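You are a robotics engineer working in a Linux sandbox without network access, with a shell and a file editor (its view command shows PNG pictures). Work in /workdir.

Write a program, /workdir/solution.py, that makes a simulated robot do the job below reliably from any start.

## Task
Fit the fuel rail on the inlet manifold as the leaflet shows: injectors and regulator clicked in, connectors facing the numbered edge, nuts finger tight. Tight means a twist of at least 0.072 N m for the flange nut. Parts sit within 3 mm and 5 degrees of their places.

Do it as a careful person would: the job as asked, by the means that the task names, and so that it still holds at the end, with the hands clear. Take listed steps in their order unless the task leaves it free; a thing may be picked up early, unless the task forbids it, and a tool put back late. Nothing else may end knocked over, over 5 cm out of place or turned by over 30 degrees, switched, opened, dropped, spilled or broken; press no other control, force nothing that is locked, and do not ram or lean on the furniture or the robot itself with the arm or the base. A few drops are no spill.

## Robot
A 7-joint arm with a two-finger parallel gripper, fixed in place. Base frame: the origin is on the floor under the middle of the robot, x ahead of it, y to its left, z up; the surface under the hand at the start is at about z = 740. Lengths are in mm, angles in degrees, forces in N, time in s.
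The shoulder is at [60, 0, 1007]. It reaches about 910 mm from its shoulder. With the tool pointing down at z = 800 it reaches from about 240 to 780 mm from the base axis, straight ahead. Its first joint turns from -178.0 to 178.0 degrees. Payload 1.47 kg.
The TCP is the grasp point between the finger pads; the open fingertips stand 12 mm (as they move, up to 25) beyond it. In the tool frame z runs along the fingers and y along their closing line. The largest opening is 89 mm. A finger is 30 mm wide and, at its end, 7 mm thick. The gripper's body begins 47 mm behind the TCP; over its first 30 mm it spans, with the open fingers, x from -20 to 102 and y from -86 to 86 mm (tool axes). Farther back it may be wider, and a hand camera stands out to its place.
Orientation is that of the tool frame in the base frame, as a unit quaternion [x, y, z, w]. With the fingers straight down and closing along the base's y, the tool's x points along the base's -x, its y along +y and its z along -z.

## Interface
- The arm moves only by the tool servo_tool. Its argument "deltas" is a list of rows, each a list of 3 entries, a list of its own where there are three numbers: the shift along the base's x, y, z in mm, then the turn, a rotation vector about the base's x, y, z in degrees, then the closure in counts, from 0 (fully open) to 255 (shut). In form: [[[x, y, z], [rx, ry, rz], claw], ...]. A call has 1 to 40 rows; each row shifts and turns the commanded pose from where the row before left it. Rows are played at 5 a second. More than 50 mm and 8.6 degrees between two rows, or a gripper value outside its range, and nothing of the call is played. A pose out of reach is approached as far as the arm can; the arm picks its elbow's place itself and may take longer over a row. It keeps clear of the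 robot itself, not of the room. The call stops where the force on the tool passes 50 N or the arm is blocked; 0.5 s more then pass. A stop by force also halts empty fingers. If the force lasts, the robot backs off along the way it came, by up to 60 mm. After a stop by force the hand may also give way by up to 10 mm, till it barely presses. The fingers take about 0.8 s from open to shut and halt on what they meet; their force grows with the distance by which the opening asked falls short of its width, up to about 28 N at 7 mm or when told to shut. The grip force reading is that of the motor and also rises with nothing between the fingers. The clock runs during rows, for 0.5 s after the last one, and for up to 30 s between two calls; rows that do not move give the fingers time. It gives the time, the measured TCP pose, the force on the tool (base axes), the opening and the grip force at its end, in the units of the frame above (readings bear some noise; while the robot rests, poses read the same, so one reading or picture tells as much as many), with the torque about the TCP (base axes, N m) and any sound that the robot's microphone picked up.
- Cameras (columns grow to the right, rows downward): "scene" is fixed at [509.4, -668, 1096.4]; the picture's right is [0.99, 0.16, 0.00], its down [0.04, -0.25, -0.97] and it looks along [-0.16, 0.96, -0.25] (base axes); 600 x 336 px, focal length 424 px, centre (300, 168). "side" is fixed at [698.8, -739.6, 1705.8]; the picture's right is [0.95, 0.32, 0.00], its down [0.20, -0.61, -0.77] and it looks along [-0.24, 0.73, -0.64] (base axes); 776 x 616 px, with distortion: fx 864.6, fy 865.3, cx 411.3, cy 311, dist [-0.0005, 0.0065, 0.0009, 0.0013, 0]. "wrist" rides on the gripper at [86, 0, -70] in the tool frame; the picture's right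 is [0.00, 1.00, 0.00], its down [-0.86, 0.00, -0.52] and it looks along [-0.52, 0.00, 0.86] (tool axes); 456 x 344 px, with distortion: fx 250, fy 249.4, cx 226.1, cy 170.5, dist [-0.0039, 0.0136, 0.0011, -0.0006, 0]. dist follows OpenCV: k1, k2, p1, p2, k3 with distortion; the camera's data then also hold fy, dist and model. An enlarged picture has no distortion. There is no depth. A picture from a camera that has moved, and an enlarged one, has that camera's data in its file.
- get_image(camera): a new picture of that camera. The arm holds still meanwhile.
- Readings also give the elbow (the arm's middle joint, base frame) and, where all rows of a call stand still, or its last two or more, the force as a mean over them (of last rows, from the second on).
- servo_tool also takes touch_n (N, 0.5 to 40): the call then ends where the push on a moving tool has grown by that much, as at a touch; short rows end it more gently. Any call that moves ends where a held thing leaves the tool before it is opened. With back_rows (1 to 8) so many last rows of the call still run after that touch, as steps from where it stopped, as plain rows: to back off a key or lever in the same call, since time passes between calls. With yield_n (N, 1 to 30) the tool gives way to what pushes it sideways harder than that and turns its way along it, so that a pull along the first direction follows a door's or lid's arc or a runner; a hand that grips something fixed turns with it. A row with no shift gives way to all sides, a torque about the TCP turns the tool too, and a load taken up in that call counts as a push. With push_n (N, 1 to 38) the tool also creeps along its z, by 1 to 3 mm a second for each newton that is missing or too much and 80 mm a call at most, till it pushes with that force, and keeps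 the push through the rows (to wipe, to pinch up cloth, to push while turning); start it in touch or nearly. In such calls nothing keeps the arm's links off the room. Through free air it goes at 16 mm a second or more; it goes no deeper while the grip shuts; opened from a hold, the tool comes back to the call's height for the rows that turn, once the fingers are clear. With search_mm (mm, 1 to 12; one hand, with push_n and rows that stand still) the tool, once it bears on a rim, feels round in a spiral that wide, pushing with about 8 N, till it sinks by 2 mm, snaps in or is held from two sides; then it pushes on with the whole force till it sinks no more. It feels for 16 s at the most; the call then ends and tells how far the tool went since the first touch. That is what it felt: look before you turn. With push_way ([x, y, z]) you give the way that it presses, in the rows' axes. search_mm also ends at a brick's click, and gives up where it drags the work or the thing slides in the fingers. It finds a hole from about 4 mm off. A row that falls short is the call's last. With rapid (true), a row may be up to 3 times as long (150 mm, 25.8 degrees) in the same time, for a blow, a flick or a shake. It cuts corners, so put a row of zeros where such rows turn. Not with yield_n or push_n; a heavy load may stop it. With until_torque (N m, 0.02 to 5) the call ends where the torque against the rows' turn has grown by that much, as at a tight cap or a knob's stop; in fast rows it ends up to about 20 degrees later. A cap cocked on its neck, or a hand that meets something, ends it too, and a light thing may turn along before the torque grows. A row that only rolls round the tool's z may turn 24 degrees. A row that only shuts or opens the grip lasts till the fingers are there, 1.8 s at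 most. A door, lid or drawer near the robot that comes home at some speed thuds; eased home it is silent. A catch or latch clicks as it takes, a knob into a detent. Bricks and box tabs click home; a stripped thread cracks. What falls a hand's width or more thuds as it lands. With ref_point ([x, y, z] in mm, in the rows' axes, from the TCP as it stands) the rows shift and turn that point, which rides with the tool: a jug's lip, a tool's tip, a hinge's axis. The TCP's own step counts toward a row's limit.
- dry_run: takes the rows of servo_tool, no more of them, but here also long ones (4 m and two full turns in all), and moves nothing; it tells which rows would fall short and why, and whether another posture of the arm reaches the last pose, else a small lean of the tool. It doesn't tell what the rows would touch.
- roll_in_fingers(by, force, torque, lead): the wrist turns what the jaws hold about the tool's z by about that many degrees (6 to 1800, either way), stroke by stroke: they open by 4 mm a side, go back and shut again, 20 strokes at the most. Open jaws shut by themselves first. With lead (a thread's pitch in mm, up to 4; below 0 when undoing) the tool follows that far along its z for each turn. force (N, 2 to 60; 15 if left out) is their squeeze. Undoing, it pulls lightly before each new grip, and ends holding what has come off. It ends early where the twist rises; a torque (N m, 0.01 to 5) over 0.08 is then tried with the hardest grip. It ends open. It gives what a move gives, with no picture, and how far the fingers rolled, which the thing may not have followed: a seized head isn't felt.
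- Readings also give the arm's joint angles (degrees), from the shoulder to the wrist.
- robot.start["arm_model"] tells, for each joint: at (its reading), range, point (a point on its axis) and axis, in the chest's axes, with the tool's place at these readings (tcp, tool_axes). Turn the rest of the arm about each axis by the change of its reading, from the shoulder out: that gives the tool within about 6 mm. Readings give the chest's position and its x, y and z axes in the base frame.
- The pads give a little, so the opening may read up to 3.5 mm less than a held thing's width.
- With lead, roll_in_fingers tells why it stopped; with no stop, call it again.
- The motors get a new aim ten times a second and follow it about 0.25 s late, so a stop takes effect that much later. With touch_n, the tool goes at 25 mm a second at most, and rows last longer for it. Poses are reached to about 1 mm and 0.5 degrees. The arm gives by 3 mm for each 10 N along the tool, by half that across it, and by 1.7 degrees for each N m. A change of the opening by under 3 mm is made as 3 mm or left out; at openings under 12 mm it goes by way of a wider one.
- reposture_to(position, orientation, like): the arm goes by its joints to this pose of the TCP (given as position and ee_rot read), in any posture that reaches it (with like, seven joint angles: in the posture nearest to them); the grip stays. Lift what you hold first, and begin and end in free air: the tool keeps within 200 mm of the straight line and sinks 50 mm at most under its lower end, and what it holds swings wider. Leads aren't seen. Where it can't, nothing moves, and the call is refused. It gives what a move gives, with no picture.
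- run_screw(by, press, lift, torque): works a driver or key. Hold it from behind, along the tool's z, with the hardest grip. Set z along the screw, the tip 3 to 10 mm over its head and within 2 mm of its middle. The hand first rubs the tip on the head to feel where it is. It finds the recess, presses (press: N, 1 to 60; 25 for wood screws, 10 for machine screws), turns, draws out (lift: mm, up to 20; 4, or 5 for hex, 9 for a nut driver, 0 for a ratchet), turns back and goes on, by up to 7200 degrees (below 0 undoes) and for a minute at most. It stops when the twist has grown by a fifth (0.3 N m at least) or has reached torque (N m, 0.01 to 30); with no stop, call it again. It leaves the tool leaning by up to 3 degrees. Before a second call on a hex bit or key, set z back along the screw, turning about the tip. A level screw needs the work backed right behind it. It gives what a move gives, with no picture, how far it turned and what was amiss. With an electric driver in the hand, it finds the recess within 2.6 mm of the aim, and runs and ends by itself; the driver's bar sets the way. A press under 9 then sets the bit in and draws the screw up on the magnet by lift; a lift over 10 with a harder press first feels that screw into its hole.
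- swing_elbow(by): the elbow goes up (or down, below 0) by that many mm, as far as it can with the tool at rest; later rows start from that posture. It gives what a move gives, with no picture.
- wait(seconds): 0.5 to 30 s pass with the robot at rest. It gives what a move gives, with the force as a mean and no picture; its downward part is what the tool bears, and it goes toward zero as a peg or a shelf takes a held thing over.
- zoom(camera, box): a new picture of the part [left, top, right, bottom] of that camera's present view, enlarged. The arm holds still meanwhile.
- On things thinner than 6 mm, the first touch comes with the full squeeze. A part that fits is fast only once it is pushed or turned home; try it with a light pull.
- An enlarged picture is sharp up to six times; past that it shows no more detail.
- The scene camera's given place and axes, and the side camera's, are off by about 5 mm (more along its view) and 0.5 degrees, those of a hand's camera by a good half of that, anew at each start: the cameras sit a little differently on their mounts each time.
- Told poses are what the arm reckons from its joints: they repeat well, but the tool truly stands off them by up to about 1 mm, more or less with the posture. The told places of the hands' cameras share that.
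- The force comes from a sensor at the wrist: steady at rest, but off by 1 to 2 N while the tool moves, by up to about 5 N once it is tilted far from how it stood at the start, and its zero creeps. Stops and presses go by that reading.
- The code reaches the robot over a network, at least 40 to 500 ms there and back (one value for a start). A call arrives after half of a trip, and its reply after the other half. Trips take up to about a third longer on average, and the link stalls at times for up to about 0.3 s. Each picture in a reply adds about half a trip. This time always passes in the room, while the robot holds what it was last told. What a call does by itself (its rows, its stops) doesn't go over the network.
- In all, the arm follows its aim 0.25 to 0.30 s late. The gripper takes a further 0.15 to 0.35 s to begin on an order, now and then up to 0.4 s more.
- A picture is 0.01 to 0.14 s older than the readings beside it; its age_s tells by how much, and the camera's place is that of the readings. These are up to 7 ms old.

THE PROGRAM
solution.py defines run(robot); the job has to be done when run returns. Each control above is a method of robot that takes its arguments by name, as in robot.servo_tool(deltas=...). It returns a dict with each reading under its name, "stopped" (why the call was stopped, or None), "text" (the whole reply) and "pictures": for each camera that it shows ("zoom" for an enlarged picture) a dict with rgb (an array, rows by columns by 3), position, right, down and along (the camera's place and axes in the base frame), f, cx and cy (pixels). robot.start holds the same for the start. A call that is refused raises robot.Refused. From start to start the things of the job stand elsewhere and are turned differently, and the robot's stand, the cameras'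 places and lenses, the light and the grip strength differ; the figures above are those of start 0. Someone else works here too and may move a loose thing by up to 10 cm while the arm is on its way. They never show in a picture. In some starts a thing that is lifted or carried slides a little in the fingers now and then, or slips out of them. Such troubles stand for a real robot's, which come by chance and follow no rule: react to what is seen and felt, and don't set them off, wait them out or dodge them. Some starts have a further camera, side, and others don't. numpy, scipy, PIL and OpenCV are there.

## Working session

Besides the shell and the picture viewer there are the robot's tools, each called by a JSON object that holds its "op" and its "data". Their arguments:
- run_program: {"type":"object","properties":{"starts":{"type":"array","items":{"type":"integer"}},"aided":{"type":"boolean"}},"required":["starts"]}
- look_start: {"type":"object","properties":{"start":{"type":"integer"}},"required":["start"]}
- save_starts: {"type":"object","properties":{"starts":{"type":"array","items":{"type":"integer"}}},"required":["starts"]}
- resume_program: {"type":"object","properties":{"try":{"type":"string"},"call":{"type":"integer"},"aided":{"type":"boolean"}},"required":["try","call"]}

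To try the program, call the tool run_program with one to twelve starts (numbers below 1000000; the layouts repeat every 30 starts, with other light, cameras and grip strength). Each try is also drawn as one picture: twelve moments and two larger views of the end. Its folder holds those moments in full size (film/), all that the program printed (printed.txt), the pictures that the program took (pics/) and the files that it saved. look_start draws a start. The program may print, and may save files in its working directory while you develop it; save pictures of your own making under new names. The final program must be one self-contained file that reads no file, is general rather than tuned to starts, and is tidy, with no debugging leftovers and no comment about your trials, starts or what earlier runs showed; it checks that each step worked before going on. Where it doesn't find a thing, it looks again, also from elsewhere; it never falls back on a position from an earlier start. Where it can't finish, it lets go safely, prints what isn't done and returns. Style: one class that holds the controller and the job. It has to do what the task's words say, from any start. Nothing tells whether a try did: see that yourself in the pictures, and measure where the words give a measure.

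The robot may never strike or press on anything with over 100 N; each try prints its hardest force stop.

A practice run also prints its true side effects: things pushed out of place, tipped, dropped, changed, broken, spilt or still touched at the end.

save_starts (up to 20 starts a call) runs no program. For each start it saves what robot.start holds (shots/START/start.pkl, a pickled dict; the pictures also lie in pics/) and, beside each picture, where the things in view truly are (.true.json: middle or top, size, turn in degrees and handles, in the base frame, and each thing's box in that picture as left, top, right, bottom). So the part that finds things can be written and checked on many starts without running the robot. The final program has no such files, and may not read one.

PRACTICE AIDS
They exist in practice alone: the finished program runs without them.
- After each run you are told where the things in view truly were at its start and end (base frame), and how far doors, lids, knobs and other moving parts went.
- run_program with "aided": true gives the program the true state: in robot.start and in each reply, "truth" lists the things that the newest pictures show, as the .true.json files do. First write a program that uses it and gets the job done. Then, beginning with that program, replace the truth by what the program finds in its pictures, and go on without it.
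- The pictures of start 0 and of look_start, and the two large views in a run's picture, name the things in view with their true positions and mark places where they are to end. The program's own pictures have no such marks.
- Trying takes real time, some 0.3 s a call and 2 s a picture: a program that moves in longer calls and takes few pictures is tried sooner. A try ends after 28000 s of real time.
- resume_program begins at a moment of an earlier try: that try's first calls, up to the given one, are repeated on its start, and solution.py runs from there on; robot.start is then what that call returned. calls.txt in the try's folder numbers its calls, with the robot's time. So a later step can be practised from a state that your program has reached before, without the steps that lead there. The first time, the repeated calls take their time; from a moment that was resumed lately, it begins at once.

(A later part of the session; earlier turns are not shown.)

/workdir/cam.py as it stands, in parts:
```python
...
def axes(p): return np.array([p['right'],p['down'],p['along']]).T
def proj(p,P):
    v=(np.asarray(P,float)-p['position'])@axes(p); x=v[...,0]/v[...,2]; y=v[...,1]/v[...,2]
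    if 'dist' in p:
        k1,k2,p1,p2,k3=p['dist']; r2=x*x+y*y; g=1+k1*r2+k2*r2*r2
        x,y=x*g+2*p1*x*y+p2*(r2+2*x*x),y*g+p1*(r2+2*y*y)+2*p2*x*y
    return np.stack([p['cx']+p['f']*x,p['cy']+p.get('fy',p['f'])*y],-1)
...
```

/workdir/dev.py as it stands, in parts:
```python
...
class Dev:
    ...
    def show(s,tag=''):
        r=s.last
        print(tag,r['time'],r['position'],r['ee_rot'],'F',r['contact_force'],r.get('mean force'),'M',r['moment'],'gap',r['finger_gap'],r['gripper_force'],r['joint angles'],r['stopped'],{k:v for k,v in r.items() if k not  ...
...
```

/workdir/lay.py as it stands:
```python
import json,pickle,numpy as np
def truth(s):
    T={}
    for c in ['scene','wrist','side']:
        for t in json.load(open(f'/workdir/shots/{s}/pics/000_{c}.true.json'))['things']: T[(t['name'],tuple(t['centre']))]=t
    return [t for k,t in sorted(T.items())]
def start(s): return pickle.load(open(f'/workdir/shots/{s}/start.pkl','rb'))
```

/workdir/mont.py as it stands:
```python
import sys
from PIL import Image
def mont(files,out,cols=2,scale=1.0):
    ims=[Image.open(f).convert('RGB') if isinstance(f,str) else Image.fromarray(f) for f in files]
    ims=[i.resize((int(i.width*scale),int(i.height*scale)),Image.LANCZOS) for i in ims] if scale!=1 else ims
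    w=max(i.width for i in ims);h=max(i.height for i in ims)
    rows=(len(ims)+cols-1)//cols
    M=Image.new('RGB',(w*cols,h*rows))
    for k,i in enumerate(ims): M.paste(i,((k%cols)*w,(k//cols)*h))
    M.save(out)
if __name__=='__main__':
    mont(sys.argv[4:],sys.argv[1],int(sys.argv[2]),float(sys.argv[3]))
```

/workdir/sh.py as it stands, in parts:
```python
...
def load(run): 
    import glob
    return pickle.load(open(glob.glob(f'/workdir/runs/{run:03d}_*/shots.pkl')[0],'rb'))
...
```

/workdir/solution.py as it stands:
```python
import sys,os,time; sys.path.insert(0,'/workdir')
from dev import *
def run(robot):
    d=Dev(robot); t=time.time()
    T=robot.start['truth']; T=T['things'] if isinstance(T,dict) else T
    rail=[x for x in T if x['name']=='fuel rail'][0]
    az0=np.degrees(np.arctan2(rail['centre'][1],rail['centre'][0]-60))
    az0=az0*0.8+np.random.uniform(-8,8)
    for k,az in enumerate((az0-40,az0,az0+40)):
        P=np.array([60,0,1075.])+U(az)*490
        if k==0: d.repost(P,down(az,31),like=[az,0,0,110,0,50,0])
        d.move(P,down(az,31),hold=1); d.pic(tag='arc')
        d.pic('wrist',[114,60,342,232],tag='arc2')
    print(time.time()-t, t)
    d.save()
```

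View /workdir/v/a.png

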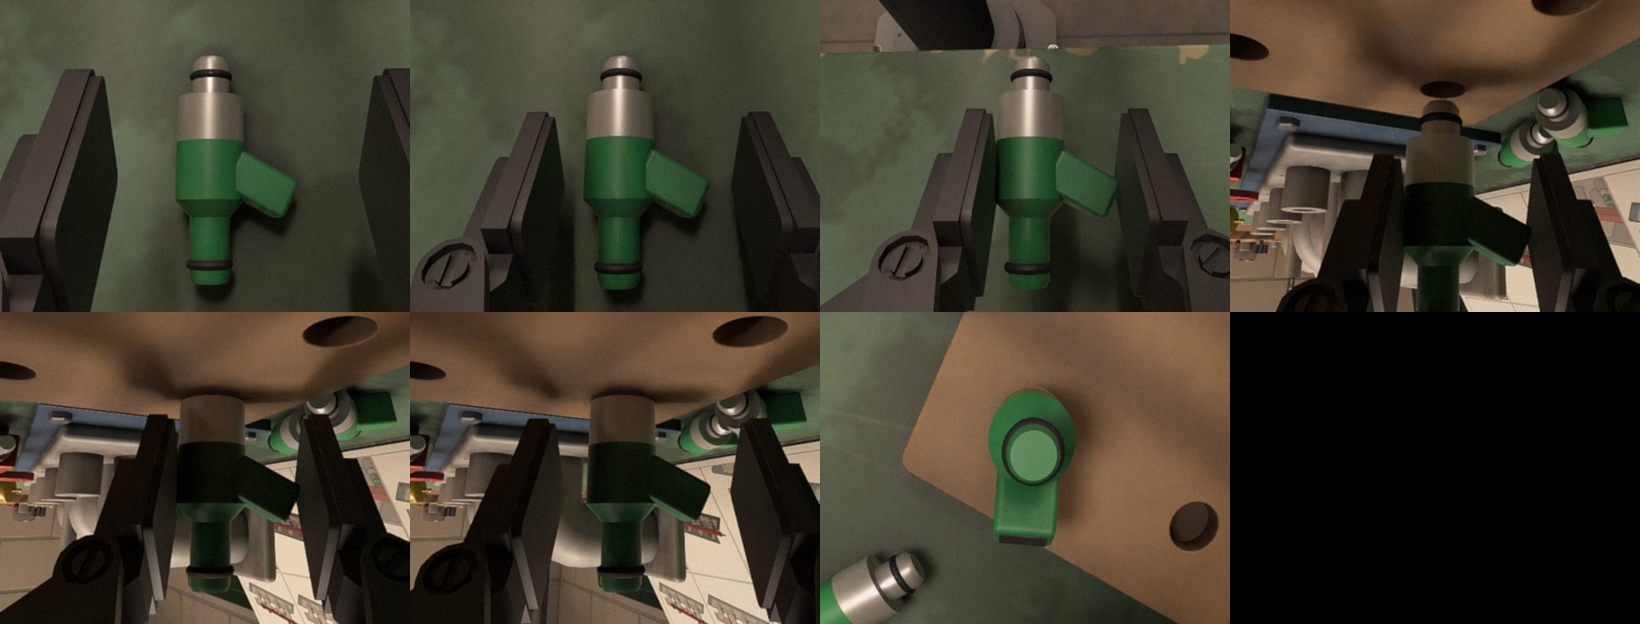

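```bash
cd /workdir && cat > c1.py <<'E'
import pickle,numpy as np,cv2
from mont import mont
ims=[]
for s in (0,1,2,3,4,5,6,8,9,10,11,12):
    S=pickle.load(open(f'runs/009_start{s}/shots.pkl','rb'))
    L=np.concatenate([np.log(cv2.GaussianBlur(p['rgb'].astype(np.float32),(0,0),1)+4).reshape(-1,3) for p in S[::2]])
    a=L[:,0]-L[:,1];b=L[:,2]-L[:,1];l=L[:,1]
    m=(a<-.1)&(b<-.1)&(l>3.9)
    t=np.median(L[m],0);print(s,np.exp(t).round(),m.mean().round(2), np.median(a[m]).round(2),np.median(b[m]).round(2))
    a=a-np.median(a[m]);b=b-np.median(b[m]);k=l>np.log(25)
    H=np.histogram2d(-b[k],a[k],bins=300,range=[[-1,2],[-1,2]])[0]
    im=cv2.applyColorMap(np.clip(np.log1p(H)*45,0,255).astype(np.uint8),cv2.COLORMAP_INFERNO)[...,::-1].copy()
    for g in range(0,300,50): im[g]=np.maximum(im[g],70);im[:,g]=np.maximum(im[:,g],70)
    ims.append(im)
mont(ims,'v/a.png',4,1.2)
E
python3 c1.py
```

```text
0 [60. 72. 59.] 0.37 -0.18 -0.2
1 [73. 88. 72.] 0.44 -0.18 -0.21
2 [72. 88. 70.] 0.37 -0.19 -0.23
3 [77. 89. 69.] 0.28 -0.14 -0.25
4 [ 83. 101.  83.] 0.44 -0.19 -0.2
5 [ 97. 111.  85.] 0.28 -0.13 -0.26
6 [79. 92. 72.] 0.35 -0.14 -0.24
8 [ 89. 113.  93.] 0.37 -0.24 -0.2
9 [ 91. 105.  84.] 0.31 -0.14 -0.23
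10 [102. 117.  93.] 0.35 -0.14 -0.23
11 [75. 86. 66.] 0.33 -0.13 -0.27
12 [80. 93. 70.] 0.36 -0.14 -0.28
```

View /workdir/v/a.png

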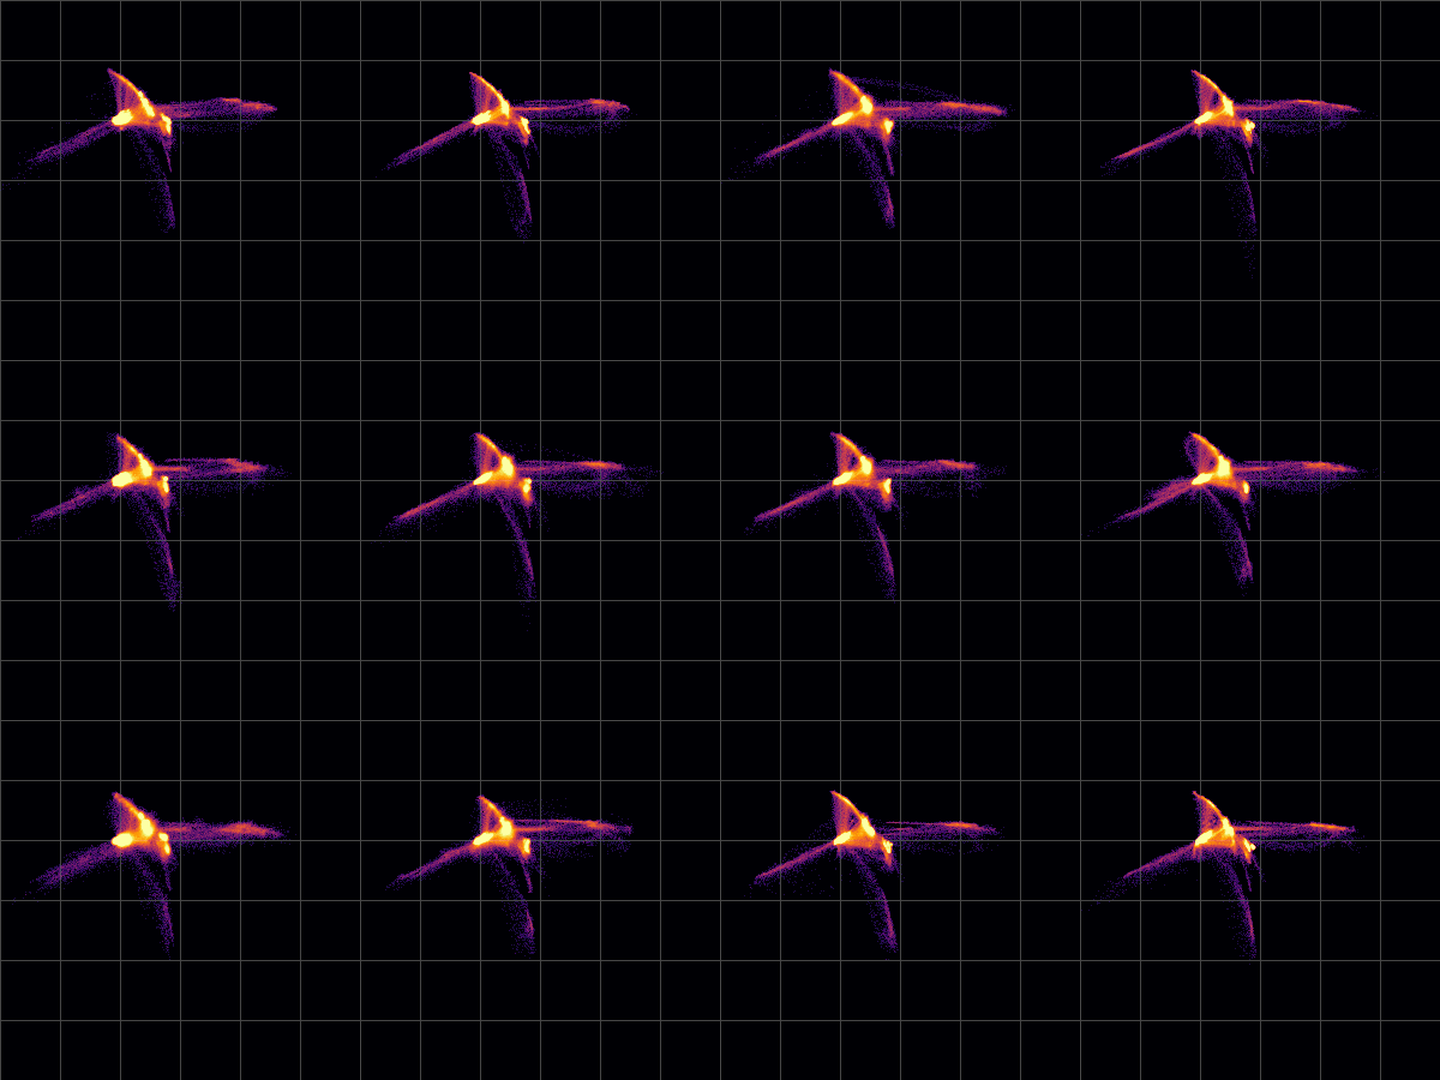

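```bash
cd /workdir
cat > c2.py <<'E'
from lay import *; from cam import *; from dev import *
import cv2
from mont import mont
print({(tuple(start(s)['chest position']),tuple(np.round(start(s)['arm_model']['point'][0]))) for s in range(30)})
print({t['foot_top_z'][0] for s in range(30) for t in truth(s) if 'block' in t['name']})
print([ (round(np.degrees(np.arctan2(start(s)['position'][1],start(s)['position'][0]-60))),round(start(s)['position'][2])) for s in range(30)])
ims=[]
for s,c in ((0,'side'),(2,'side'),(5,'side'),(9,'side')):
    t=[t for t in truth(s) if 'leaflet' in t['name']][0]; print(t)
    p=start(s)['pictures'][c]; im=p['rgb'].copy()
    for face in ([(-210,-96.5,0),(210,-96.5,0),(210,30,265),(-210,30,265)],[(-210,-96.5,0),(210,-96.5,0),(210,96.5,0),(-210,96.5,0)]):
        P=np.array(face)@Rz(t['yaw']).T+[*t['centre'][:2],740]
        cv2.polylines(im,[proj(p,P).round().astype(np.int32)],True,(255,255,0))
    u=proj(p,t['centre']).astype(int);x=np.clip(u[0]-200,0,376);y=np.clip(u[1]-200,0,216);ims.append(im[y:y+400,x:x+400])
mont(ims,'v/a.png',4,1)
E
python3 c2.py
```

```text
{((0.0, -0.1, 1007.0), (np.float64(60.0), np.float64(0.0), np.float64(0.0))), ((-0.1, -0.1, 1006.8), (np.float64(60.0), np.float64(0.0), np.float64(0.0))), ((0.0, 0.0, 1006.9), (np.float64(60.0), np.float64(0.0), np.float64(0.0))), ((0.0, -0.2, 1006.9), (np.float64(60.0), np.float64(0.0), np.float64(0.0))), ((-0.0, 0.2, 1006.8), (np.float64(60.0), np.float64(0.0), np.float64(0.0))), ((0.0, 0.1, 1006.9), (np.float64(60.0), np.float64(0.0), np.float64(0.0))), ((0.1, 0.1, 1007.0), (np.float64(60.0), np.float64(0.0), np.float64(0.0))), ((0.1, 0.0, 1007.0), (np.float64(60.0), np.float64(0.0), np.float64(0.0))), ((0.1, -0.1, 1006.9), (np.float64(60.0), np.float64(0.0), np.float64(0.0))),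 ((-0.2, 0.1, 1007.0), (np.float64(60.0), np.float64(0.0), np.float64(0.0))), ((-0.1, -0.0, 1006.9), (np.float64(60.0), np.float64(0.0), np.float64(0.0))), ((-0.1, 0.1, 1007.1), (np.float64(60.0), np.float64(0.0), np.float64(0.0))), ((-0.1, -0.1, 1007.0), (np.float64(60.0), np.float64(0.0), np.float64(0.0))), ((-0.1, 0.1, 1007.0), (np.float64(60.0), np.float64(0.0), np.float64(0.0))), ((-0.0, 0.0, 1007.1), (np.float64(60.0), np.float64(0.0), np.float64(0.0))), ((0.2, 0.0, 1006.8), (np.float64(60.0), np.float64(0.0), np.float64(0.0))), ((0.2, -0.2, 1007.0), (np.float64(60.0), np.float64(0.0), np.float64(0.0))), ((-0.2, 0.1, 1006.9), (np.float64(60.0), np.float64(0.0), np.float64(0.0))), ((-0.1, 0.1, 1006.9), (np.float64(60.0), np.float64(0.0), np.float64(0.0))), ((0.0, -0.2, 1007.1), (np.float64(60.0), np.float64(0.0), np.float64(0.0)))}
{740.0}
[(63, 1042), (-2, 1089), (33, 1048), (28, 1132), (-22, 1093), (-11, 1078), (65, 1072), (-7, 1044), (27, 1117), (80, 1113), (-44, 1128), (42, 1085), (-47, 1069), (6, 1111), (58, 1043), (-58, 1051), (-63, 1069), (-25, 1050), (46, 1080), (86, 1107), (46, 1054), (-23, 1142), (-58, 1128), (50, 1121), (68, 1137), (-48, 1052), (77, 1105), (9, 1077), (75, 1043), (7, 1086)]
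{'name': 'fuel rail leaflet', 'centre': [585.0, 484.0, 873.0], 'size': [420.0, 193.0, 265.0], 'yaw': -42.0, 'tilt': 0, 'foot_top_z': [740.0, 1005.0], 'box': [459, 109, 709, 391]}Traceback (most recent call last):
  File "/workdir/c2.py", line 9, in <module>
    t=[t for t in truth(s) if 'leaflet' in t['name']][0]; print(t)
      ~~~~~~~~~~~~~~~~~~~~~~~~~~~~~~~~~~~~~~~~~~~~~~~^^^
IndexError: list index out of range
```

View /workdir/v/a.png

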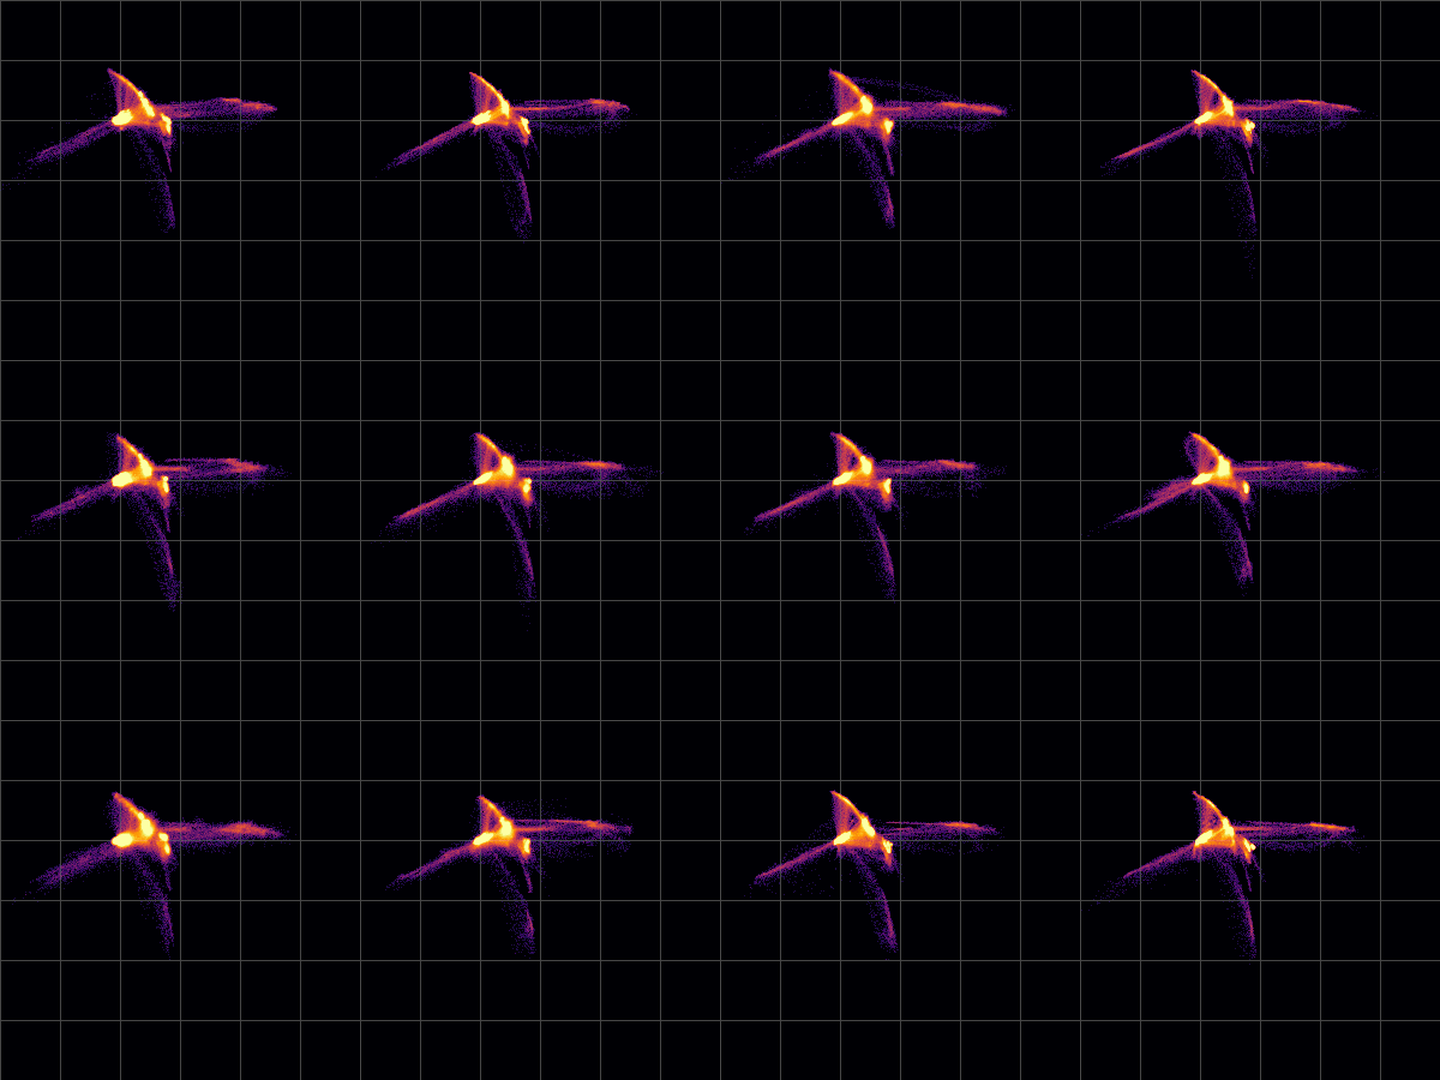

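```bash
cd /workdir && cat > c2.py <<'E'
from lay import *; from cam import *; from dev import *
import cv2
from mont import mont
ims=[]
for s in range(30):
    t=[t for t in truth(s) if 'leaflet' in t['name']]
    if not t or len(ims)>=4 or 'side' not in start(s)['pictures']: continue
    t=t[0]
    p=start(s)['pictures']['side']; im=p['rgb'].copy()
    for face in ([(-210,-96.5,0),(210,-96.5,0),(210,30,265),(-210,30,265)],[(-210,-96.5,0),(210,-96.5,0),(210,96.5,0),(-210,96.5,0)]):
        P=np.array(face)@Rz(t['yaw']).T+[*t['centre'][:2],740]
        cv2.polylines(im,[proj(p,P).round().astype(np.int32)],True,(255,255,0))
    u=proj(p,t['centre']).astype(int);x=np.clip(u[0]-200,0,376);y=np.clip(u[1]-200,0,216);ims.append(im[y:y+400,x:x+400])
mont(ims,'v/a.png',4,1)
E
python3 c2.py
```

```text
(no output)
```

View /workdir/v/a.png

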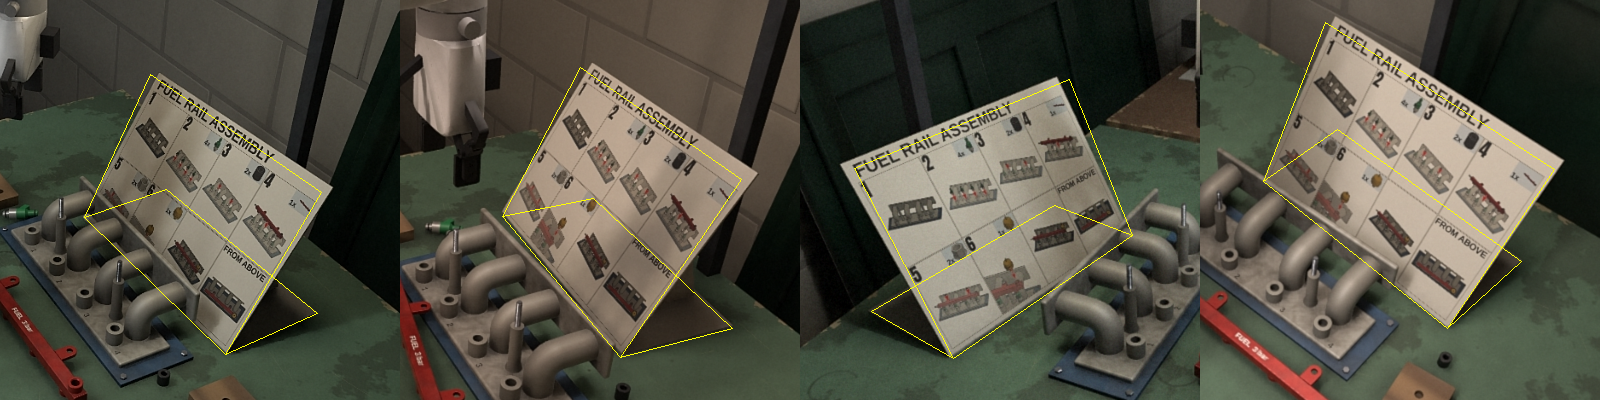

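```bash
cd /workdir
cat > job.py <<'E'
"""Fits the fuel rail on the inlet manifold: injectors, spacers, rail, nuts, regulator.

Lengths are in mm and angles in degrees. A pose is a 4 x 4 matrix in the base frame.
Everything is found and measured with the wrist camera.
"""
from itertools import product
from types import SimpleNamespace as Record

import cv2
import numpy as np
from numpy.linalg import inv, norm
from scipy.optimize import least_squares
from scipy.spatial.transform import Rotation


# ---------------------------------------------------------------- geometry

def shift(x=0.0, y=0.0, z=0.0):
    x, y, z = np.broadcast_arrays(x, y, z)
    pose = np.tile(np.eye(4), x.shape + (1, 1))
    pose[..., :3, 3] = np.stack([x, y, z], -1)
    return pose


def turn(x=0.0, y=0.0, z=0.0):
    """The rotation with this rotation vector."""
    vector = np.stack(np.broadcast_arrays(x, y, z), -1)
    pose = np.tile(np.eye(4), vector.shape[:-1] + (1, 1))
    matrices = Rotation.from_rotvec(vector.reshape(-1, 3), degrees=True).as_matrix()
    pose[..., :3, :3] = matrices.reshape(vector.shape + (3,))
    return pose


def frame(x, y, z, origin=(0, 0, 0)):
    pose = np.eye(4)
    pose[:3] = np.column_stack([x, y, z, origin])
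    return pose


def apply(pose, points):
    points = np.asarray(points, float)
    if points.ndim == 1:
        return pose[..., :3, :3] @ points + pose[..., :3, 3]
    return points @ np.swapaxes(pose[..., :3, :3], -1, -2) + pose[..., None, :3, 3]


def spin(start, goal):
    """The rotation vector that leads from one pose's orientation to another's."""
    relative = goal[..., :3, :3] @ np.swapaxes(start[..., :3, :3], -1, -2)
    return Rotation.from_matrix(relative).as_rotvec(degrees=True)


def unit(vector):
    return vector / (norm(vector, axis=-1, keepdims=True) + 1e-12)


def heading(vector):
    return np.degrees(np.arctan2(vector[..., 1], vector[..., 0]))


def wrap(angle):
    return (angle + 180) % 360 - 180


def ramp(value, low, high):
    return np.clip((value - low) / (high - low), 0, 1)


def downward(yaw, lean=0.0):
    """The tool pointing down with its camera toward yaw, its tip leaning the same way."""
    return turn(z=yaw) @ turn(y=-np.asarray(lean, float)) @ turn(x=180)


# ---------------------------------------------------------------- shapes

def box(colour, x, y, z, pose=np.eye(4)):
    limits = np.array([x, y, z], float)
    return Record(colour=colour, round=False, half=np.ptp(limits, axis=1) / 2,
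                  pose=pose @ shift(*limits.mean(1)), corners=apply(pose, list(product(x, y, z))))


def rod(colour, z, radius, pose=np.eye(4), top=None, sides=32):
    """A cylinder along z, or a cone if its top has another radius."""
    radii = (radius, radius if top is None else top)
    angles = np.linspace(0, 2 * np.pi, sides, endpoint=False)
    corners = [(r * np.cos(a), r * np.sin(a), h) for r, h in zip(radii, z) for a in angles]
    return Record(colour=colour, round=True, half=np.array([max(radii), (z[1] - z[0]) / 2]),
                  pose=pose @ shift(z=np.mean(z)), corners=apply(pose, corners))


def distance(solid, pose, points):
    """How far the points lie outside a solid of a thing that has this pose."""
    local = apply(inv(pose @ solid.pose), points)
    if solid.round:
        local = np.stack([np.hypot(local[:, 0], local[:, 1]), local[:, 2]], -1)
    excess = abs(local) - solid.half
    return norm(np.maximum(excess, 0), axis=1) + np.minimum(excess.max(1), 0)


TABLE = 740.0
UP = np.array([0.0, 0.0, 1.0])

# The manifold's frame lies on the table under the middle of the row of bosses: x runs from
# boss 1 to boss 4 and -y points at the numbered edge. A fitted part has the same axes.
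BOSSES = [np.array([x, 0, 45]) for x in (-144.75, -48.25, 48.25, 144.75)]
STUDS = [np.array([x, 32.2, 133.5]) for x in (-96.5, 96.5)]
POST_TOP = 94.0
TABS = [np.array([x, 32.2, 32]) for x in (-96.5, 96.5)]
SOCKET = np.array([169.3, 0, 44])

SHAPES = {
    'injector': [
        rod('grey', (0, 11.5), 6.2), rod('grey', (11.5, 25.5), 10.5),
        rod('green', (25.5, 44), 10.5), rod('green', (44, 49.5), 10.5, top=6),
        rod('green', (49.5, 62), 6), rod('black', (62, 64), 7), rod('green', (64, 67.5), 6, top=5.3),
        box('green', (-6, 6), (-7, 7), (8, 27.5), shift(z=30.7) @ turn(x=60))],
    'regulator': [
        rod('spigot', (0, 10.5), 6.1), rod('gold', (10.5, 16), 12, top=19), rod('gold', (16, 26), 19),
        rod('gold', (26, 30.5), 21), rod('gold', (30.5, 44.5), 18.7),
        rod('gold', (44.5, 48.5), 18.7, top=12), rod('gold', (48.5, 61.5), 2.5)],
    'spacer': [rod('grey', (0, 20), 9.5)],
    'nut': [rod('grey', (0, 2), 8.2), rod('grey', (2, 10), 6.9)],
    'rail': [
        box('red', (-189, 185), (-11, 11), (12, 32)),
        rod('red', (32, 44), 11, shift(SOCKET[0])),
        rod('inlet', (189, 216), 5, shift(z=22) @ turn(y=-90)),
        *[rod('red', (0, 12), 10.5, shift(x)) for x, _, _ in BOSSES],
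        *[box('red', (x - 11, x + 11), (11, y), (26, 32)) for x, y, _ in TABS],
        *[rod('red', (26, 32), 11, shift(x, y)) for x, y, _ in TABS]],
    'injector block': [box('wood', (-62, 62), (-58, 58), (0, 22))],
    'regulator block': [box('wood', (-40, 40), (-40, 40), (0, 22))],
    'leaflet': [
        box('paper', (-210, 210), (0, 3), (0, 306), turn(x=-30)),
        box('foot', (-210, 210), (3, 193), (0, 2))],
    'manifold': [
        box('blue', (-222, 222), (-33, 101), (0, 6)), box('cast', (-193, 193), (-19, 72), (6, 20)),
        box('cast', (-183, 183), (118, 127), (30, 101)),
        *[rod('cast', (20, z), 13.3, shift(x)) for x, _, z in BOSSES],
        *[rod('cast', (20, 72), 19, shift(x, 40)) for x, _, _ in BOSSES],
        *[rod('cast', (32, 118), 20, shift(x, 0, 65) @ turn(x=-90)) for x, _, _ in BOSSES],
        *[rod('cast', (20, POST_TOP), 8, shift(x, y)) for x, y, _ in STUDS],
        *[rod('cast', (POST_TOP, z), 4, shift(x, y)) for x, y, z in STUDS]]}
CORNERS = {kind: np.vstack([s.corners for s in solids]) for kind, solids in SHAPES.items()}
MIDDLE = {kind: (points.min(0) + points.max(0)) / 2 for kind, points in CORNERS.items()}
MIDDLE['injector'][1] = MIDDLE['rail'][1] = 0
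RADIUS = {kind: norm(points - MIDDLE[kind], axis=1).max() for kind, points in CORNERS.items()}

# How each kind is searched for: how many there are, its colours, the height at which these
# lie, the turns to try and the ways in which it can rest.
UPRIGHT = [np.eye(4)]
LOOKS = {
    'manifold': Record(count=1, colours=['blue'], height=6, yaws=range(0, 360, 3), rests=UPRIGHT),
    'leaflet': Record(count=1, colours=['paper'], height=0, yaws=range(0, 360, 4), rests=UPRIGHT),
    'injector block': Record(count=1, colours=['wood'], height=22, yaws=range(0, 180, 6), rests=UPRIGHT),
    'regulator block': Record(count=1, colours=['wood'], height=22, yaws=range(0, 90, 6), rests=UPRIGHT),
    'rail': Record(count=1, colours=['red'], height=28, yaws=range(0, 360, 3), rests=UPRIGHT),
    'regulator': Record(count=1, colours=['gold'], height=21, yaws=range(0, 360, 12),
                        rests=[turn(y=tilt) for tilt in (90, 51, 133)]),
    'injector': Record(count=4, colours=['green', 'grey'], height=11, yaws=range(0, 360, 10),
                       rests=[turn(y=90) @ turn(z=-roll) for roll in (0, 55, 90, 125, 180)]),
    'spacer': Record(count=2, colours=['grey'], height=10, yaws=[0], rests=UPRIGHT),
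    'nut': Record(count=2, colours=['grey'], height=4, yaws=[0], rests=UPRIGHT)}
SMALL = ['regulator', 'injector', 'spacer', 'nut']


def thing(kind, pose, fixed=False):
    return Record(kind=kind, pose=pose, fixed=fixed, score=1.0)


def middle(item):
    return apply(item.pose, MIDDLE[item.kind])


def resting(kind, attitude):
    """The pose of a thing that rests on z = 0 in this attitude, its middle over the origin."""
    pose = attitude @ shift(*-MIDDLE[kind])
    return shift(z=-apply(pose, CORNERS[kind])[:, 2].min()) @ pose


# ---------------------------------------------------------------- the hand

FULL_GAP = 88.8
CAMERA = frame([0, 1, 0], [-0.8562, 0, -0.5166], [-0.5166, 0, 0.8562], [86, 0, -70])


def fingertip(gap):
    """How far the fingertips stand beyond the TCP."""
    return np.sqrt(55 ** 2 - (gap / 2 - 8.9) ** 2) - 30.04


def hand_balls(gap):
    """Balls (x, y, z, radius) in the tool's frame that cover the hand."""
    tip, inner = fingertip(gap), gap / 2
    finger = [(x, inner + 3.5, tip - 3.5 - back, 4) for x in np.linspace(-11.5, 11.5, 5)
              for back in np.linspace(0, 33, 7)]
    finger += [(x, inner + 9, tip - 12.5 - back, 5) for x in (-3.5, 3.5) for back in range(0, 29, 7)]
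    finger += [(x, inner + 11.5, tip - 46, 8) for x in (-8, 0, 8)]
    knuckle = (inner + 20, tip - 58)
    elbow = (np.interp(gap, (19, 47, 89), (52, 64, 78)), -np.interp(gap, (19, 47, 89), (50, 58, 74)))
    finger += [(0, y, z, 12) for y, z in np.linspace(knuckle, elbow, 4)]
    finger += [(0, y, z, 15) for y, z in np.linspace(elbow, (45, -100), 4)[1:]]
    body = [(x, y, -59, 14) for x in (-12, 12) for y in np.linspace(-38, 38, 5)]
    body += [(0, y, -92, 33) for y in (-22, 22)] + [(0, y, -135, 46) for y in (-10, 10)]
    body += [(0, 0, -180, 50), (0, 0, -225, 52), (-43, 0, -95, 24), (-43, 0, -115, 24)]
    body += [(91, 0, -83, 24), (70, 0, -95, 15), (50, 0, -106, 15)]
    return np.vstack([finger, np.array(finger) * [1, -1, 1, 1], body])


# ---------------------------------------------------------------- pictures

def project(view, points):
    local = (np.asarray(points, float) - view.pose[:3, 3]) @ view.pose[:3, :3]
    return local[..., :2] / np.maximum(local[..., 2:], 5) * view.f + view.centre


def sample(image, view, points):
    """The image's values where a list or a grid of points appears in the view."""
    pixels = project(view, points).astype(np.float32)
    values = cv2.remap(image, np.atleast_2d(pixels[..., 0]), np.atleast_2d(pixels[..., 1]), cv2.INTER_LINEAR)
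    return values.reshape(pixels.shape[:-1])


def paint(image, pixels, value):
    hull = cv2.convexHull(np.round(np.clip(pixels, -3e4, 3e4) * 8).astype(np.int32))
    cv2.fillConvexPoly(image, hull, value, shift=3)


def table_colour(pictures):
    pixels = np.vstack([cv2.blur(rgb.astype(np.float32), (5, 5)).reshape(-1, 3) for rgb in pictures])
    red, green, blue = pixels.T
    dull_green = (green > 1.1 * red) & (green < 1.5 * red) & (green > 1.1 * blue) & (green > 35)
    return np.median(pixels[dull_green], axis=0) if dull_green.any() else np.median(pixels, axis=0)


def classify(rgb, table):
    """For each colour, a map from 0 to 1. The table's colour sets the white balance."""
    balanced = cv2.GaussianBlur(rgb.astype(np.float32), (0, 0), 0.7) * np.float32([64, 80, 70] / table)
    logs = np.log(balanced + 3)
    a, b = logs[..., 0] - logs[..., 1], logs[..., 2] - logs[..., 1]
    grey = ramp(np.hypot(a, b), 0.19, 0.09)
    return {'green': ramp(a, -0.4, -0.7), 'red': ramp(a, 0.3, 0.55),
            'gold': ramp(b, -0.4, -0.62) * ramp(a, -0.2, -0.05),
            'wood': ramp(a - b, 0.1, 0.26) * ramp(a, -0.02, 0.08) * ramp(a, 0.45, 0.35) * ramp(b, -0.5, -0.4),
            'blue': ramp(b - a, 0.2, 0.45) * ramp(b, 0, 0.1),
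            'table': ramp(np.hypot(a + 0.2, b + 0.12), 0.16, 0.1),
            'grey': grey, 'paper': grey, 'light': balanced.mean(2)}


def mosaic(views, masks, colours, grid):
    """Colour maps over a level grid of points, from the views that look down most steeply."""
    total = np.full(grid.shape[:2], 1e-9, np.float32)
    maps = {colour: np.zeros_like(total) for colour in colours}
    for view, mask in zip(views, masks):
        weight = sample(mask, view, grid) * unit(view.pose[:3, 3] - grid)[..., 2].astype(np.float32) ** 20
        total += weight
        for colour in colours:
            maps[colour] += weight * sample(view.maps[colour], view, grid)
    return {colour: maps[colour] / total for colour in colours}


def level_grid(centre, half, step):
    offsets = np.arange(-round(half / step), round(half / step) + 1) * step
    x, y = np.meshgrid(offsets, offsets)
    return centre + np.stack([x, y, 0 * x], -1)


def stencil(kind, pose, step):
    """For each colour of a thing seen from above: weights, positive on it and negative around it."""
    rim = max(2, round(np.clip(RADIUS[kind] / 8, 4, 12) / step))
    half = int(RADIUS[kind] / step) + rim
    labels = np.zeros((2 * half + 1,) * 2, np.uint8)
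    colours = LOOKS[kind].colours
    solids = SHAPES[kind][:1] if kind == 'leaflet' else SHAPES[kind]
    for solid in sorted(solids, key=lambda s: (pose @ s.pose)[2, 3]):
        label = colours.index(solid.colour) + 1 if solid.colour in colours else 0
        paint(labels, apply(pose, solid.corners)[:, :2] / step + half, label)
    weights = {}
    for label, colour in enumerate(colours, 1):
        inside = np.float32(labels == label)
        around = cv2.dilate(inside, cv2.getStructuringElement(cv2.MORPH_ELLIPSE, (2 * rim + 1,) * 2)) - inside
        weights[colour] = (inside / inside.sum() - around / around.sum()) / (1 if label == 1 else 4)
    return weights


def outline(view, item, colours):
    """Points on the visible outline of a thing's colours, with their outward normals."""
    eye = view.pose[:3, 3]
    labels = np.zeros_like(view.seen)
    edges = {colour: [] for colour in colours}
    for solid in sorted(SHAPES[item.kind], key=lambda s: -norm((item.pose @ s.pose)[:3, 3] - eye)):
        corners = apply(item.pose, solid.corners)
        pixels = project(view, corners)
        paint(labels, pixels, colours.index(solid.colour) + 1 if solid.colour in colours else 0)
        if solid.colour in colours:
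            starts = corners[cv2.convexHull(np.float32(pixels), returnPoints=False)[:, 0]]
            sides = np.roll(starts, -1, 0) - starts
            normals = unit(np.cross(sides, starts - eye))
            normals *= np.sign(((starts - corners.mean(0)) * normals).sum(1))[:, None]
            marks = np.concatenate([[0], np.cumsum(norm(sides, axis=1))])
            along = np.arange(0, marks[-1], np.clip(RADIUS[item.kind] / 40, 0.7, 3))
            index = np.searchsorted(marks, along, 'right') - 1
            points = starts[index] + unit(sides[index]) * (along - marks[index])[:, None]
            edges[solid.colour].append(np.hstack([points, normals[index]]))
    for label, colour in enumerate(colours, 1):
        points, normals = np.hsplit(np.vstack(edges[colour]), 2)
        margin = normals * max(0.8, 1.5 * norm(middle(item) - eye) / view.f)
        own = np.float32(labels == label)
        keep = (sample(own, view, points - margin) > 0.5) & (sample(own, view, points + margin) < 0.5)
        keep &= np.minimum(sample(view.open, view, points + margin), sample(view.open, view, points - margin)) > 0.9
        if keep.any():
            yield colour, points[keep], normals[keep]


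def fit(item, views, slack, reach=6.0, axes=np.eye(4), colours=None):
    """Moves a thing's pose until its outline lies on the colour edges, and scores the result.

    slack: how far it may be off along and about the three axes.
    """
    colours = colours or LOOKS[item.kind].colours
    basis = np.kron(np.eye(2), axes[:3, :3])
    stiffness = np.diag(1 / np.square(slack))
    moved = np.zeros(6)
    item.score = 0.0
    for span in np.geomspace(reach, max(1.5, reach / 5), 9):
        centre = middle(item)
        rows, errors, weights, contrasts = [], [], [], []
        for view in views:
            pixel = norm(centre - view.pose[:3, 3]) / view.f
            steps = np.linspace(-1, 1, 41) * max(span, 2.5 * pixel)
            for colour, points, normals in outline(view, item, colours):
                profile = sample(view.maps[colour], view, points[:, None] + normals[:, None] * steps[:, None])
                sums = np.cumsum(profile - 0.5, axis=1) - 0.002 * abs(np.arange(41) - 20)
                edge = sums.argmax(1)
                peak = sums.max(1)
                quality = ramp(peak, 0, 4) * ramp(peak - sums[:, -1], 0, 4)
                share = 1.0 if colour == colours[0] else 0.3
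                rows.append(np.hstack([normals, np.radians(np.cross(points - centre, normals))]) @ basis)
                errors.append(steps[edge] + (steps[1] - steps[0]) / 2)
                weights.append(share * quality / (1 + (errors[-1] / (0.4 * steps[-1])) ** 2) / (0.5 + pixel) ** 2)
                if share == 1:
                    contrasts.append(profile[:, :18].mean(1) - profile[:, 23:].mean(1))
        if not contrasts:
            break
        rows, errors, weights = np.vstack(rows), np.concatenate(errors), np.concatenate(weights)
        step = np.linalg.solve(rows.T * weights @ rows + stiffness, rows.T @ (weights * errors) - stiffness @ moved)
        moved += step
        step = basis @ step
        item.pose = shift(*(centre + step[:3])) @ turn(*step[3:]) @ shift(*-centre) @ item.pose
        item.score = float(np.concatenate(contrasts).mean())
    return item


def ring(view, centre, radius, reach, sign=1):
    """The centre of a level circle near a point, or None. sign: 1 if it is darker inside, else -1."""
    step = 0.15
    grid = level_grid(centre, radius + reach + 1.5, step)
    light = view.maps['light']
    image = cv2.GaussianBlur(np.log(sample(light, view, grid) + 10), (0, 0), 1.2)
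    slopes = np.gradient(image)[::-1]
    strength = np.hypot(*slopes)
    offsets = level_grid(np.zeros(3), radius + 1, step)
    band = np.exp(-0.5 * ((norm(offsets, axis=2) - radius) / 0.3) ** 2)
    kernels = np.float32(unit(offsets) * band[..., None] / band.sum())
    votes = sign * sum(cv2.matchTemplate(np.float32(slopes[i] / (strength + np.percentile(strength, 90) + 1e-6)),
                                         kernels[..., i].copy(), cv2.TM_CCORR) for i in (0, 1))
    row, column = np.array(np.unravel_index(votes.argmax(), votes.shape)) + len(offsets) // 2
    centre = grid[row, column]
    spokes = turn(z=np.arange(0, 360, 4))[:, :3, 0]
    design = np.column_stack([spokes[:, :2], np.ones(len(spokes))])
    steps = np.linspace(-0.9, 0.9, 45)
    for _ in range(2):
        profile = sample(light, view, centre + spokes[:, None] * (radius + steps)[:, None])
        rise = np.maximum(sign * np.gradient(profile, axis=1), 0)
        rise = np.maximum(rise - rise.max(1, keepdims=True) / 2, 0) + 1e-9
        edges = rise @ steps / rise.sum(1)
        weights = np.ones(len(edges))
        for _ in range(8):
            answer = np.linalg.lstsq(design * weights[:, None], edges * weights, rcond=None)[0]
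            errors = edges - design @ answer
            weights = 1 / np.sqrt(1 + (errors / 0.08) ** 2)
        centre, radius = centre + [answer[0], answer[1], 0], radius + answer[2]
    whole = sample(view.seen, view, centre + spokes * radius).mean() > 0.7
    return centre if whole and votes.max() > 0.2 and np.median(abs(errors)) < 0.15 else None


class FuelRailJob:
    """The controller and the job."""

    def __init__(self, robot):
        self.robot = robot
        self.things = []
        self.mount = np.eye(4)
        self.table = None
        self.bench = None

    # ------------------------------------------------------------ seeing

    def develop(self, picture, tool, gap):
        """A view: the picture's colour maps, its camera and where the hand doesn't cover it."""
        told = frame(picture['right'], picture['down'], picture['along'], picture['position'])
        view = Record(rgb=picture['rgb'], told=told, pose=told @ self.mount, f=picture['f'],
                      centre=np.array([picture['cx'], picture['cy']]),
                      seen=np.ones(picture['rgb'].shape[:2], np.float32))
        balls = hand_balls(gap)
        centres = apply(tool, balls[:, :3])
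        depths = apply(inv(view.pose), centres)[:, 2]
        for pixel, depth, radius in zip(project(view, centres), depths, balls[:, 3]):
            if depth > 40 and radius < 20:
                cv2.circle(view.seen, np.int32(pixel).tolist(), int(1.3 * radius * view.f / depth), 0, -1)
        view.open = view.seen
        if self.table is not None:
            view.maps = classify(view.rgb, self.table)
        return view

    def all_of(self, kind, fixed=False):
        return [item for item in self.things if item.kind == kind and item.fixed == fixed]

    def uncovered(self, view, kind):
        """Where in the view a thing of this kind could show."""
        mask = view.seen.copy()
        for item in self.things:
            if item.kind == kind and not item.fixed:
                continue
            tiny = kind in ('spacer', 'nut') and item.kind not in ('spacer', 'nut')
            alike = LOOKS[item.kind].colours[0] == LOOKS[kind].colours[0]
            for solid in SHAPES[item.kind]:
                corners = apply(item.pose, solid.corners)
                tall = (item.fixed or item.kind == 'leaflet') and corners[:, 2].max() > TABLE + 50
                if tiny or alike or tall or (kind == 'leaflet' and item.fixed):
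                    paint(mask, project(view, corners), 0)
        return cv2.erode(mask, np.ones((5, 5), np.uint8))

    def in_sight(self, item, views):
        corners = apply(item.pose, CORNERS[item.kind])
        return np.max([sample(view.seen, view, corners) for view in views], axis=0).mean() > 0.9

    def search(self, kind, views, centre, half):
        """The things of a kind that the views show within a square, the likeliest first."""
        look = LOOKS[kind]
        step = float(np.clip(min(RADIUS[kind] / 10, half / 80), 1, 2.5))
        margin = int(2 * RADIUS[kind] / step) + 14
        grid = level_grid(np.array([centre[0], centre[1], TABLE + look.height]), half, step)
        for view in views:
            view.open = self.uncovered(view, kind)
        maps = mosaic(views, [view.open for view in views], look.colours, grid)
        main = maps[look.colours[0]]
        if self.bench is not None:
            on_bench = np.zeros_like(main)
            paint(on_bench, (self.bench - grid[0, 0, :2]) / step, 1)
            main *= on_bench
        maps = {colour: np.pad(values, margin) for colour, values in maps.items()}
        main = maps[look.colours[0]]
        origin = grid[0, 0] - [margin * step, margin * step, look.height]
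        poses = [turn(z=yaw) @ resting(kind, rest) for rest in look.rests for yaw in look.yaws]
        stencils = [stencil(kind, pose, step) for pose in poses]
        size = len(stencils[0][look.colours[0]]) // 2
        blur = min(RADIUS[kind] / 4, 20) / step
        found = []
        for _ in range(look.count + 3):
            seeds = cv2.GaussianBlur(main, (0, 0), blur)
            if kind in ('spacer', 'nut'):
                seeds -= cv2.GaussianBlur(main, (0, 0), 4 * blur)
            row, column = np.unravel_index(seeds.argmax(), seeds.shape)
            if seeds.max() < 0.15:
                break
            top, left = max(row - margin, 0), max(column - margin, 0)
            window = np.s_[top:row + margin + 1, left:column + margin + 1]
            matches = []
            for pose, weights in zip(poses, stencils):
                scores = sum(cv2.matchTemplate(maps[c][window], weights[c], cv2.TM_CCORR) for c in weights)
                _, score, _, (x, y) = cv2.minMaxLoc(scores)
                matches.append((score, shift(*origin + step * np.array([left + x + size, top + y + size, 0])) @ pose))
            score, pose = max(matches, key=lambda match: match[0])
            item = thing(kind, pose)
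            item.match = score
            if score > 0.25:
                fit(item, views, self.slack(kind, half), reach=np.clip(RADIUS[kind] / 8, 4, 20))
                found.append(item)
                for solid in SHAPES[kind]:
                    paint(main, (apply(item.pose, solid.corners) - origin)[:, :2] / step, 0)
            cv2.circle(main, (int(column), int(row)), int(2.5 * blur), 0, -1)
            if score > 0.6 and look.count == 1:
                break
        return sorted(found, key=lambda item: -item.match)

    @staticmethod
    def slack(kind, half):
        if kind in ('injector', 'regulator'):
            return (10, 10, 3, 20, 20, 20) if half < 200 else (10, 10, 0.5, 3, 3, 20)
        return (20, 20, 0.05, 0.01, 0.01, 10)

    def outline_bench(self, views, centre):
        """The outline of the table, as the hull of the largest patch of its colour."""
        grid = level_grid(np.array([centre[0], centre[1], TABLE]), 900, 4)
        bare = mosaic(views, [view.seen for view in views], ['table'], grid)['table']
        patches = cv2.morphologyEx(np.uint8(bare > 0.5), cv2.MORPH_OPEN, np.ones((3, 3), np.uint8))
        _, labels, stats, _ = cv2.connectedComponentsWithStats(patches)
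        areas = stats[1:, cv2.CC_STAT_AREA]
        largest = np.uint8(labels == 1 + areas.argmax())
        self.bench = cv2.convexHull(np.float32(grid[cv2.dilate(largest, np.ones((7, 7), np.uint8)) > 0][:, :2]))[:, 0]
E
cat > t_see.py <<'E'
import pickle,sys,time,numpy as np,cv2
from job import *
from mont import mont
def undist(p):
    if 'dist' not in p: return p
    K=np.array([[p['f'],0,p['cx']],[0,p['fy'],p['cy']],[0,0,1]]);K2=K.copy();K2[1,1]=p['f']
    q=dict(p);q['rgb']=cv2.undistort(p['rgb'],K,np.array(p['dist']),None,K2);return q
def toolof(p):
    T=np.eye(4);T[:3,:3]=p['R'];T[:3,3]=p['tcp'];return T
def draw(view,things,k=1):
    im=cv2.resize(view.rgb,None,fx=k,fy=k,interpolation=cv2.INTER_CUBIC); im=np.clip(255*(im/255.)**.75,0,255).astype(np.uint8)
    for t in things:
        for s in SHAPES[t.kind]:
            P=apply(t.pose,s.corners)
            if apply(inv(view.pose),P)[:,2].min()<10: continue
            uv=(project(view,P)+.5)*k-.5
            cv2.polylines(im,[cv2.convexHull(np.int32(uv*8))],True,(255,0,255) if t.kind=='nut' else (255,255,0),1,cv2.LINE_AA,3)
    return im
NAMES={'injector':'fuel injector','rail':'fuel rail','regulator':'pressure regulator','nut':'flange nut','spacer':'rail spacer','leaflet':'fuel rail leaflet'}
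def terr(t,T):
    c=apply(t.pose,(CORNERS[t.kind].min(0)+CORNERS[t.kind].max(0))/2)
    L=[x for x in T if x['name']==NAMES.get(t.kind,t.kind)]
    return min([norm(c[:2]-x['centre'][:2]) for x in L],default=-1)
if __name__=='__main__':
  ims=[]
  for s in eval(sys.argv[1]):
    S=pickle.load(open(f'runs/009_start{s}/shots.pkl','rb'))[::2]
    T=sum([p['truth']['things'] if isinstance(p['truth'],dict) else p['truth'] for p in S],[])
    J=FuelRailJob(None);J.table=table_colour([p['rgb'] for p in S])
    V=[J.develop(undist(p),toolof(p),p['gap']) for p in S]
    c=S[1]['tcp'];J.outline_bench(V,c)
    print('start',s)
    for kind in LOOKS:
        t0=time.time();F=J.search(kind,V,c,700)
        print('  ',kind,f'{time.time()-t0:.1f}s',[(round(t.match,2),round(t.score,2),round(float(terr(t,T)))) for t in F])
        F=F[:LOOKS[kind].count]
        if kind=='manifold': F[0].fixed=True
        if kind!='spacer': J.things+=F
    ims+=[draw(v,J.things) for v in V[::-1]]
  mont(ims,'v/a.png',3,1.2)
E
python3 t_see.py "[0,1,5]"
```

```text
start 0
   manifold 0.5s []Traceback (most recent call last):
  File "/workdir/t_see.py", line 37, in <module>
    if kind=='manifold': F[0].fixed=True
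                         ~^^^
IndexError: list index out of range
```

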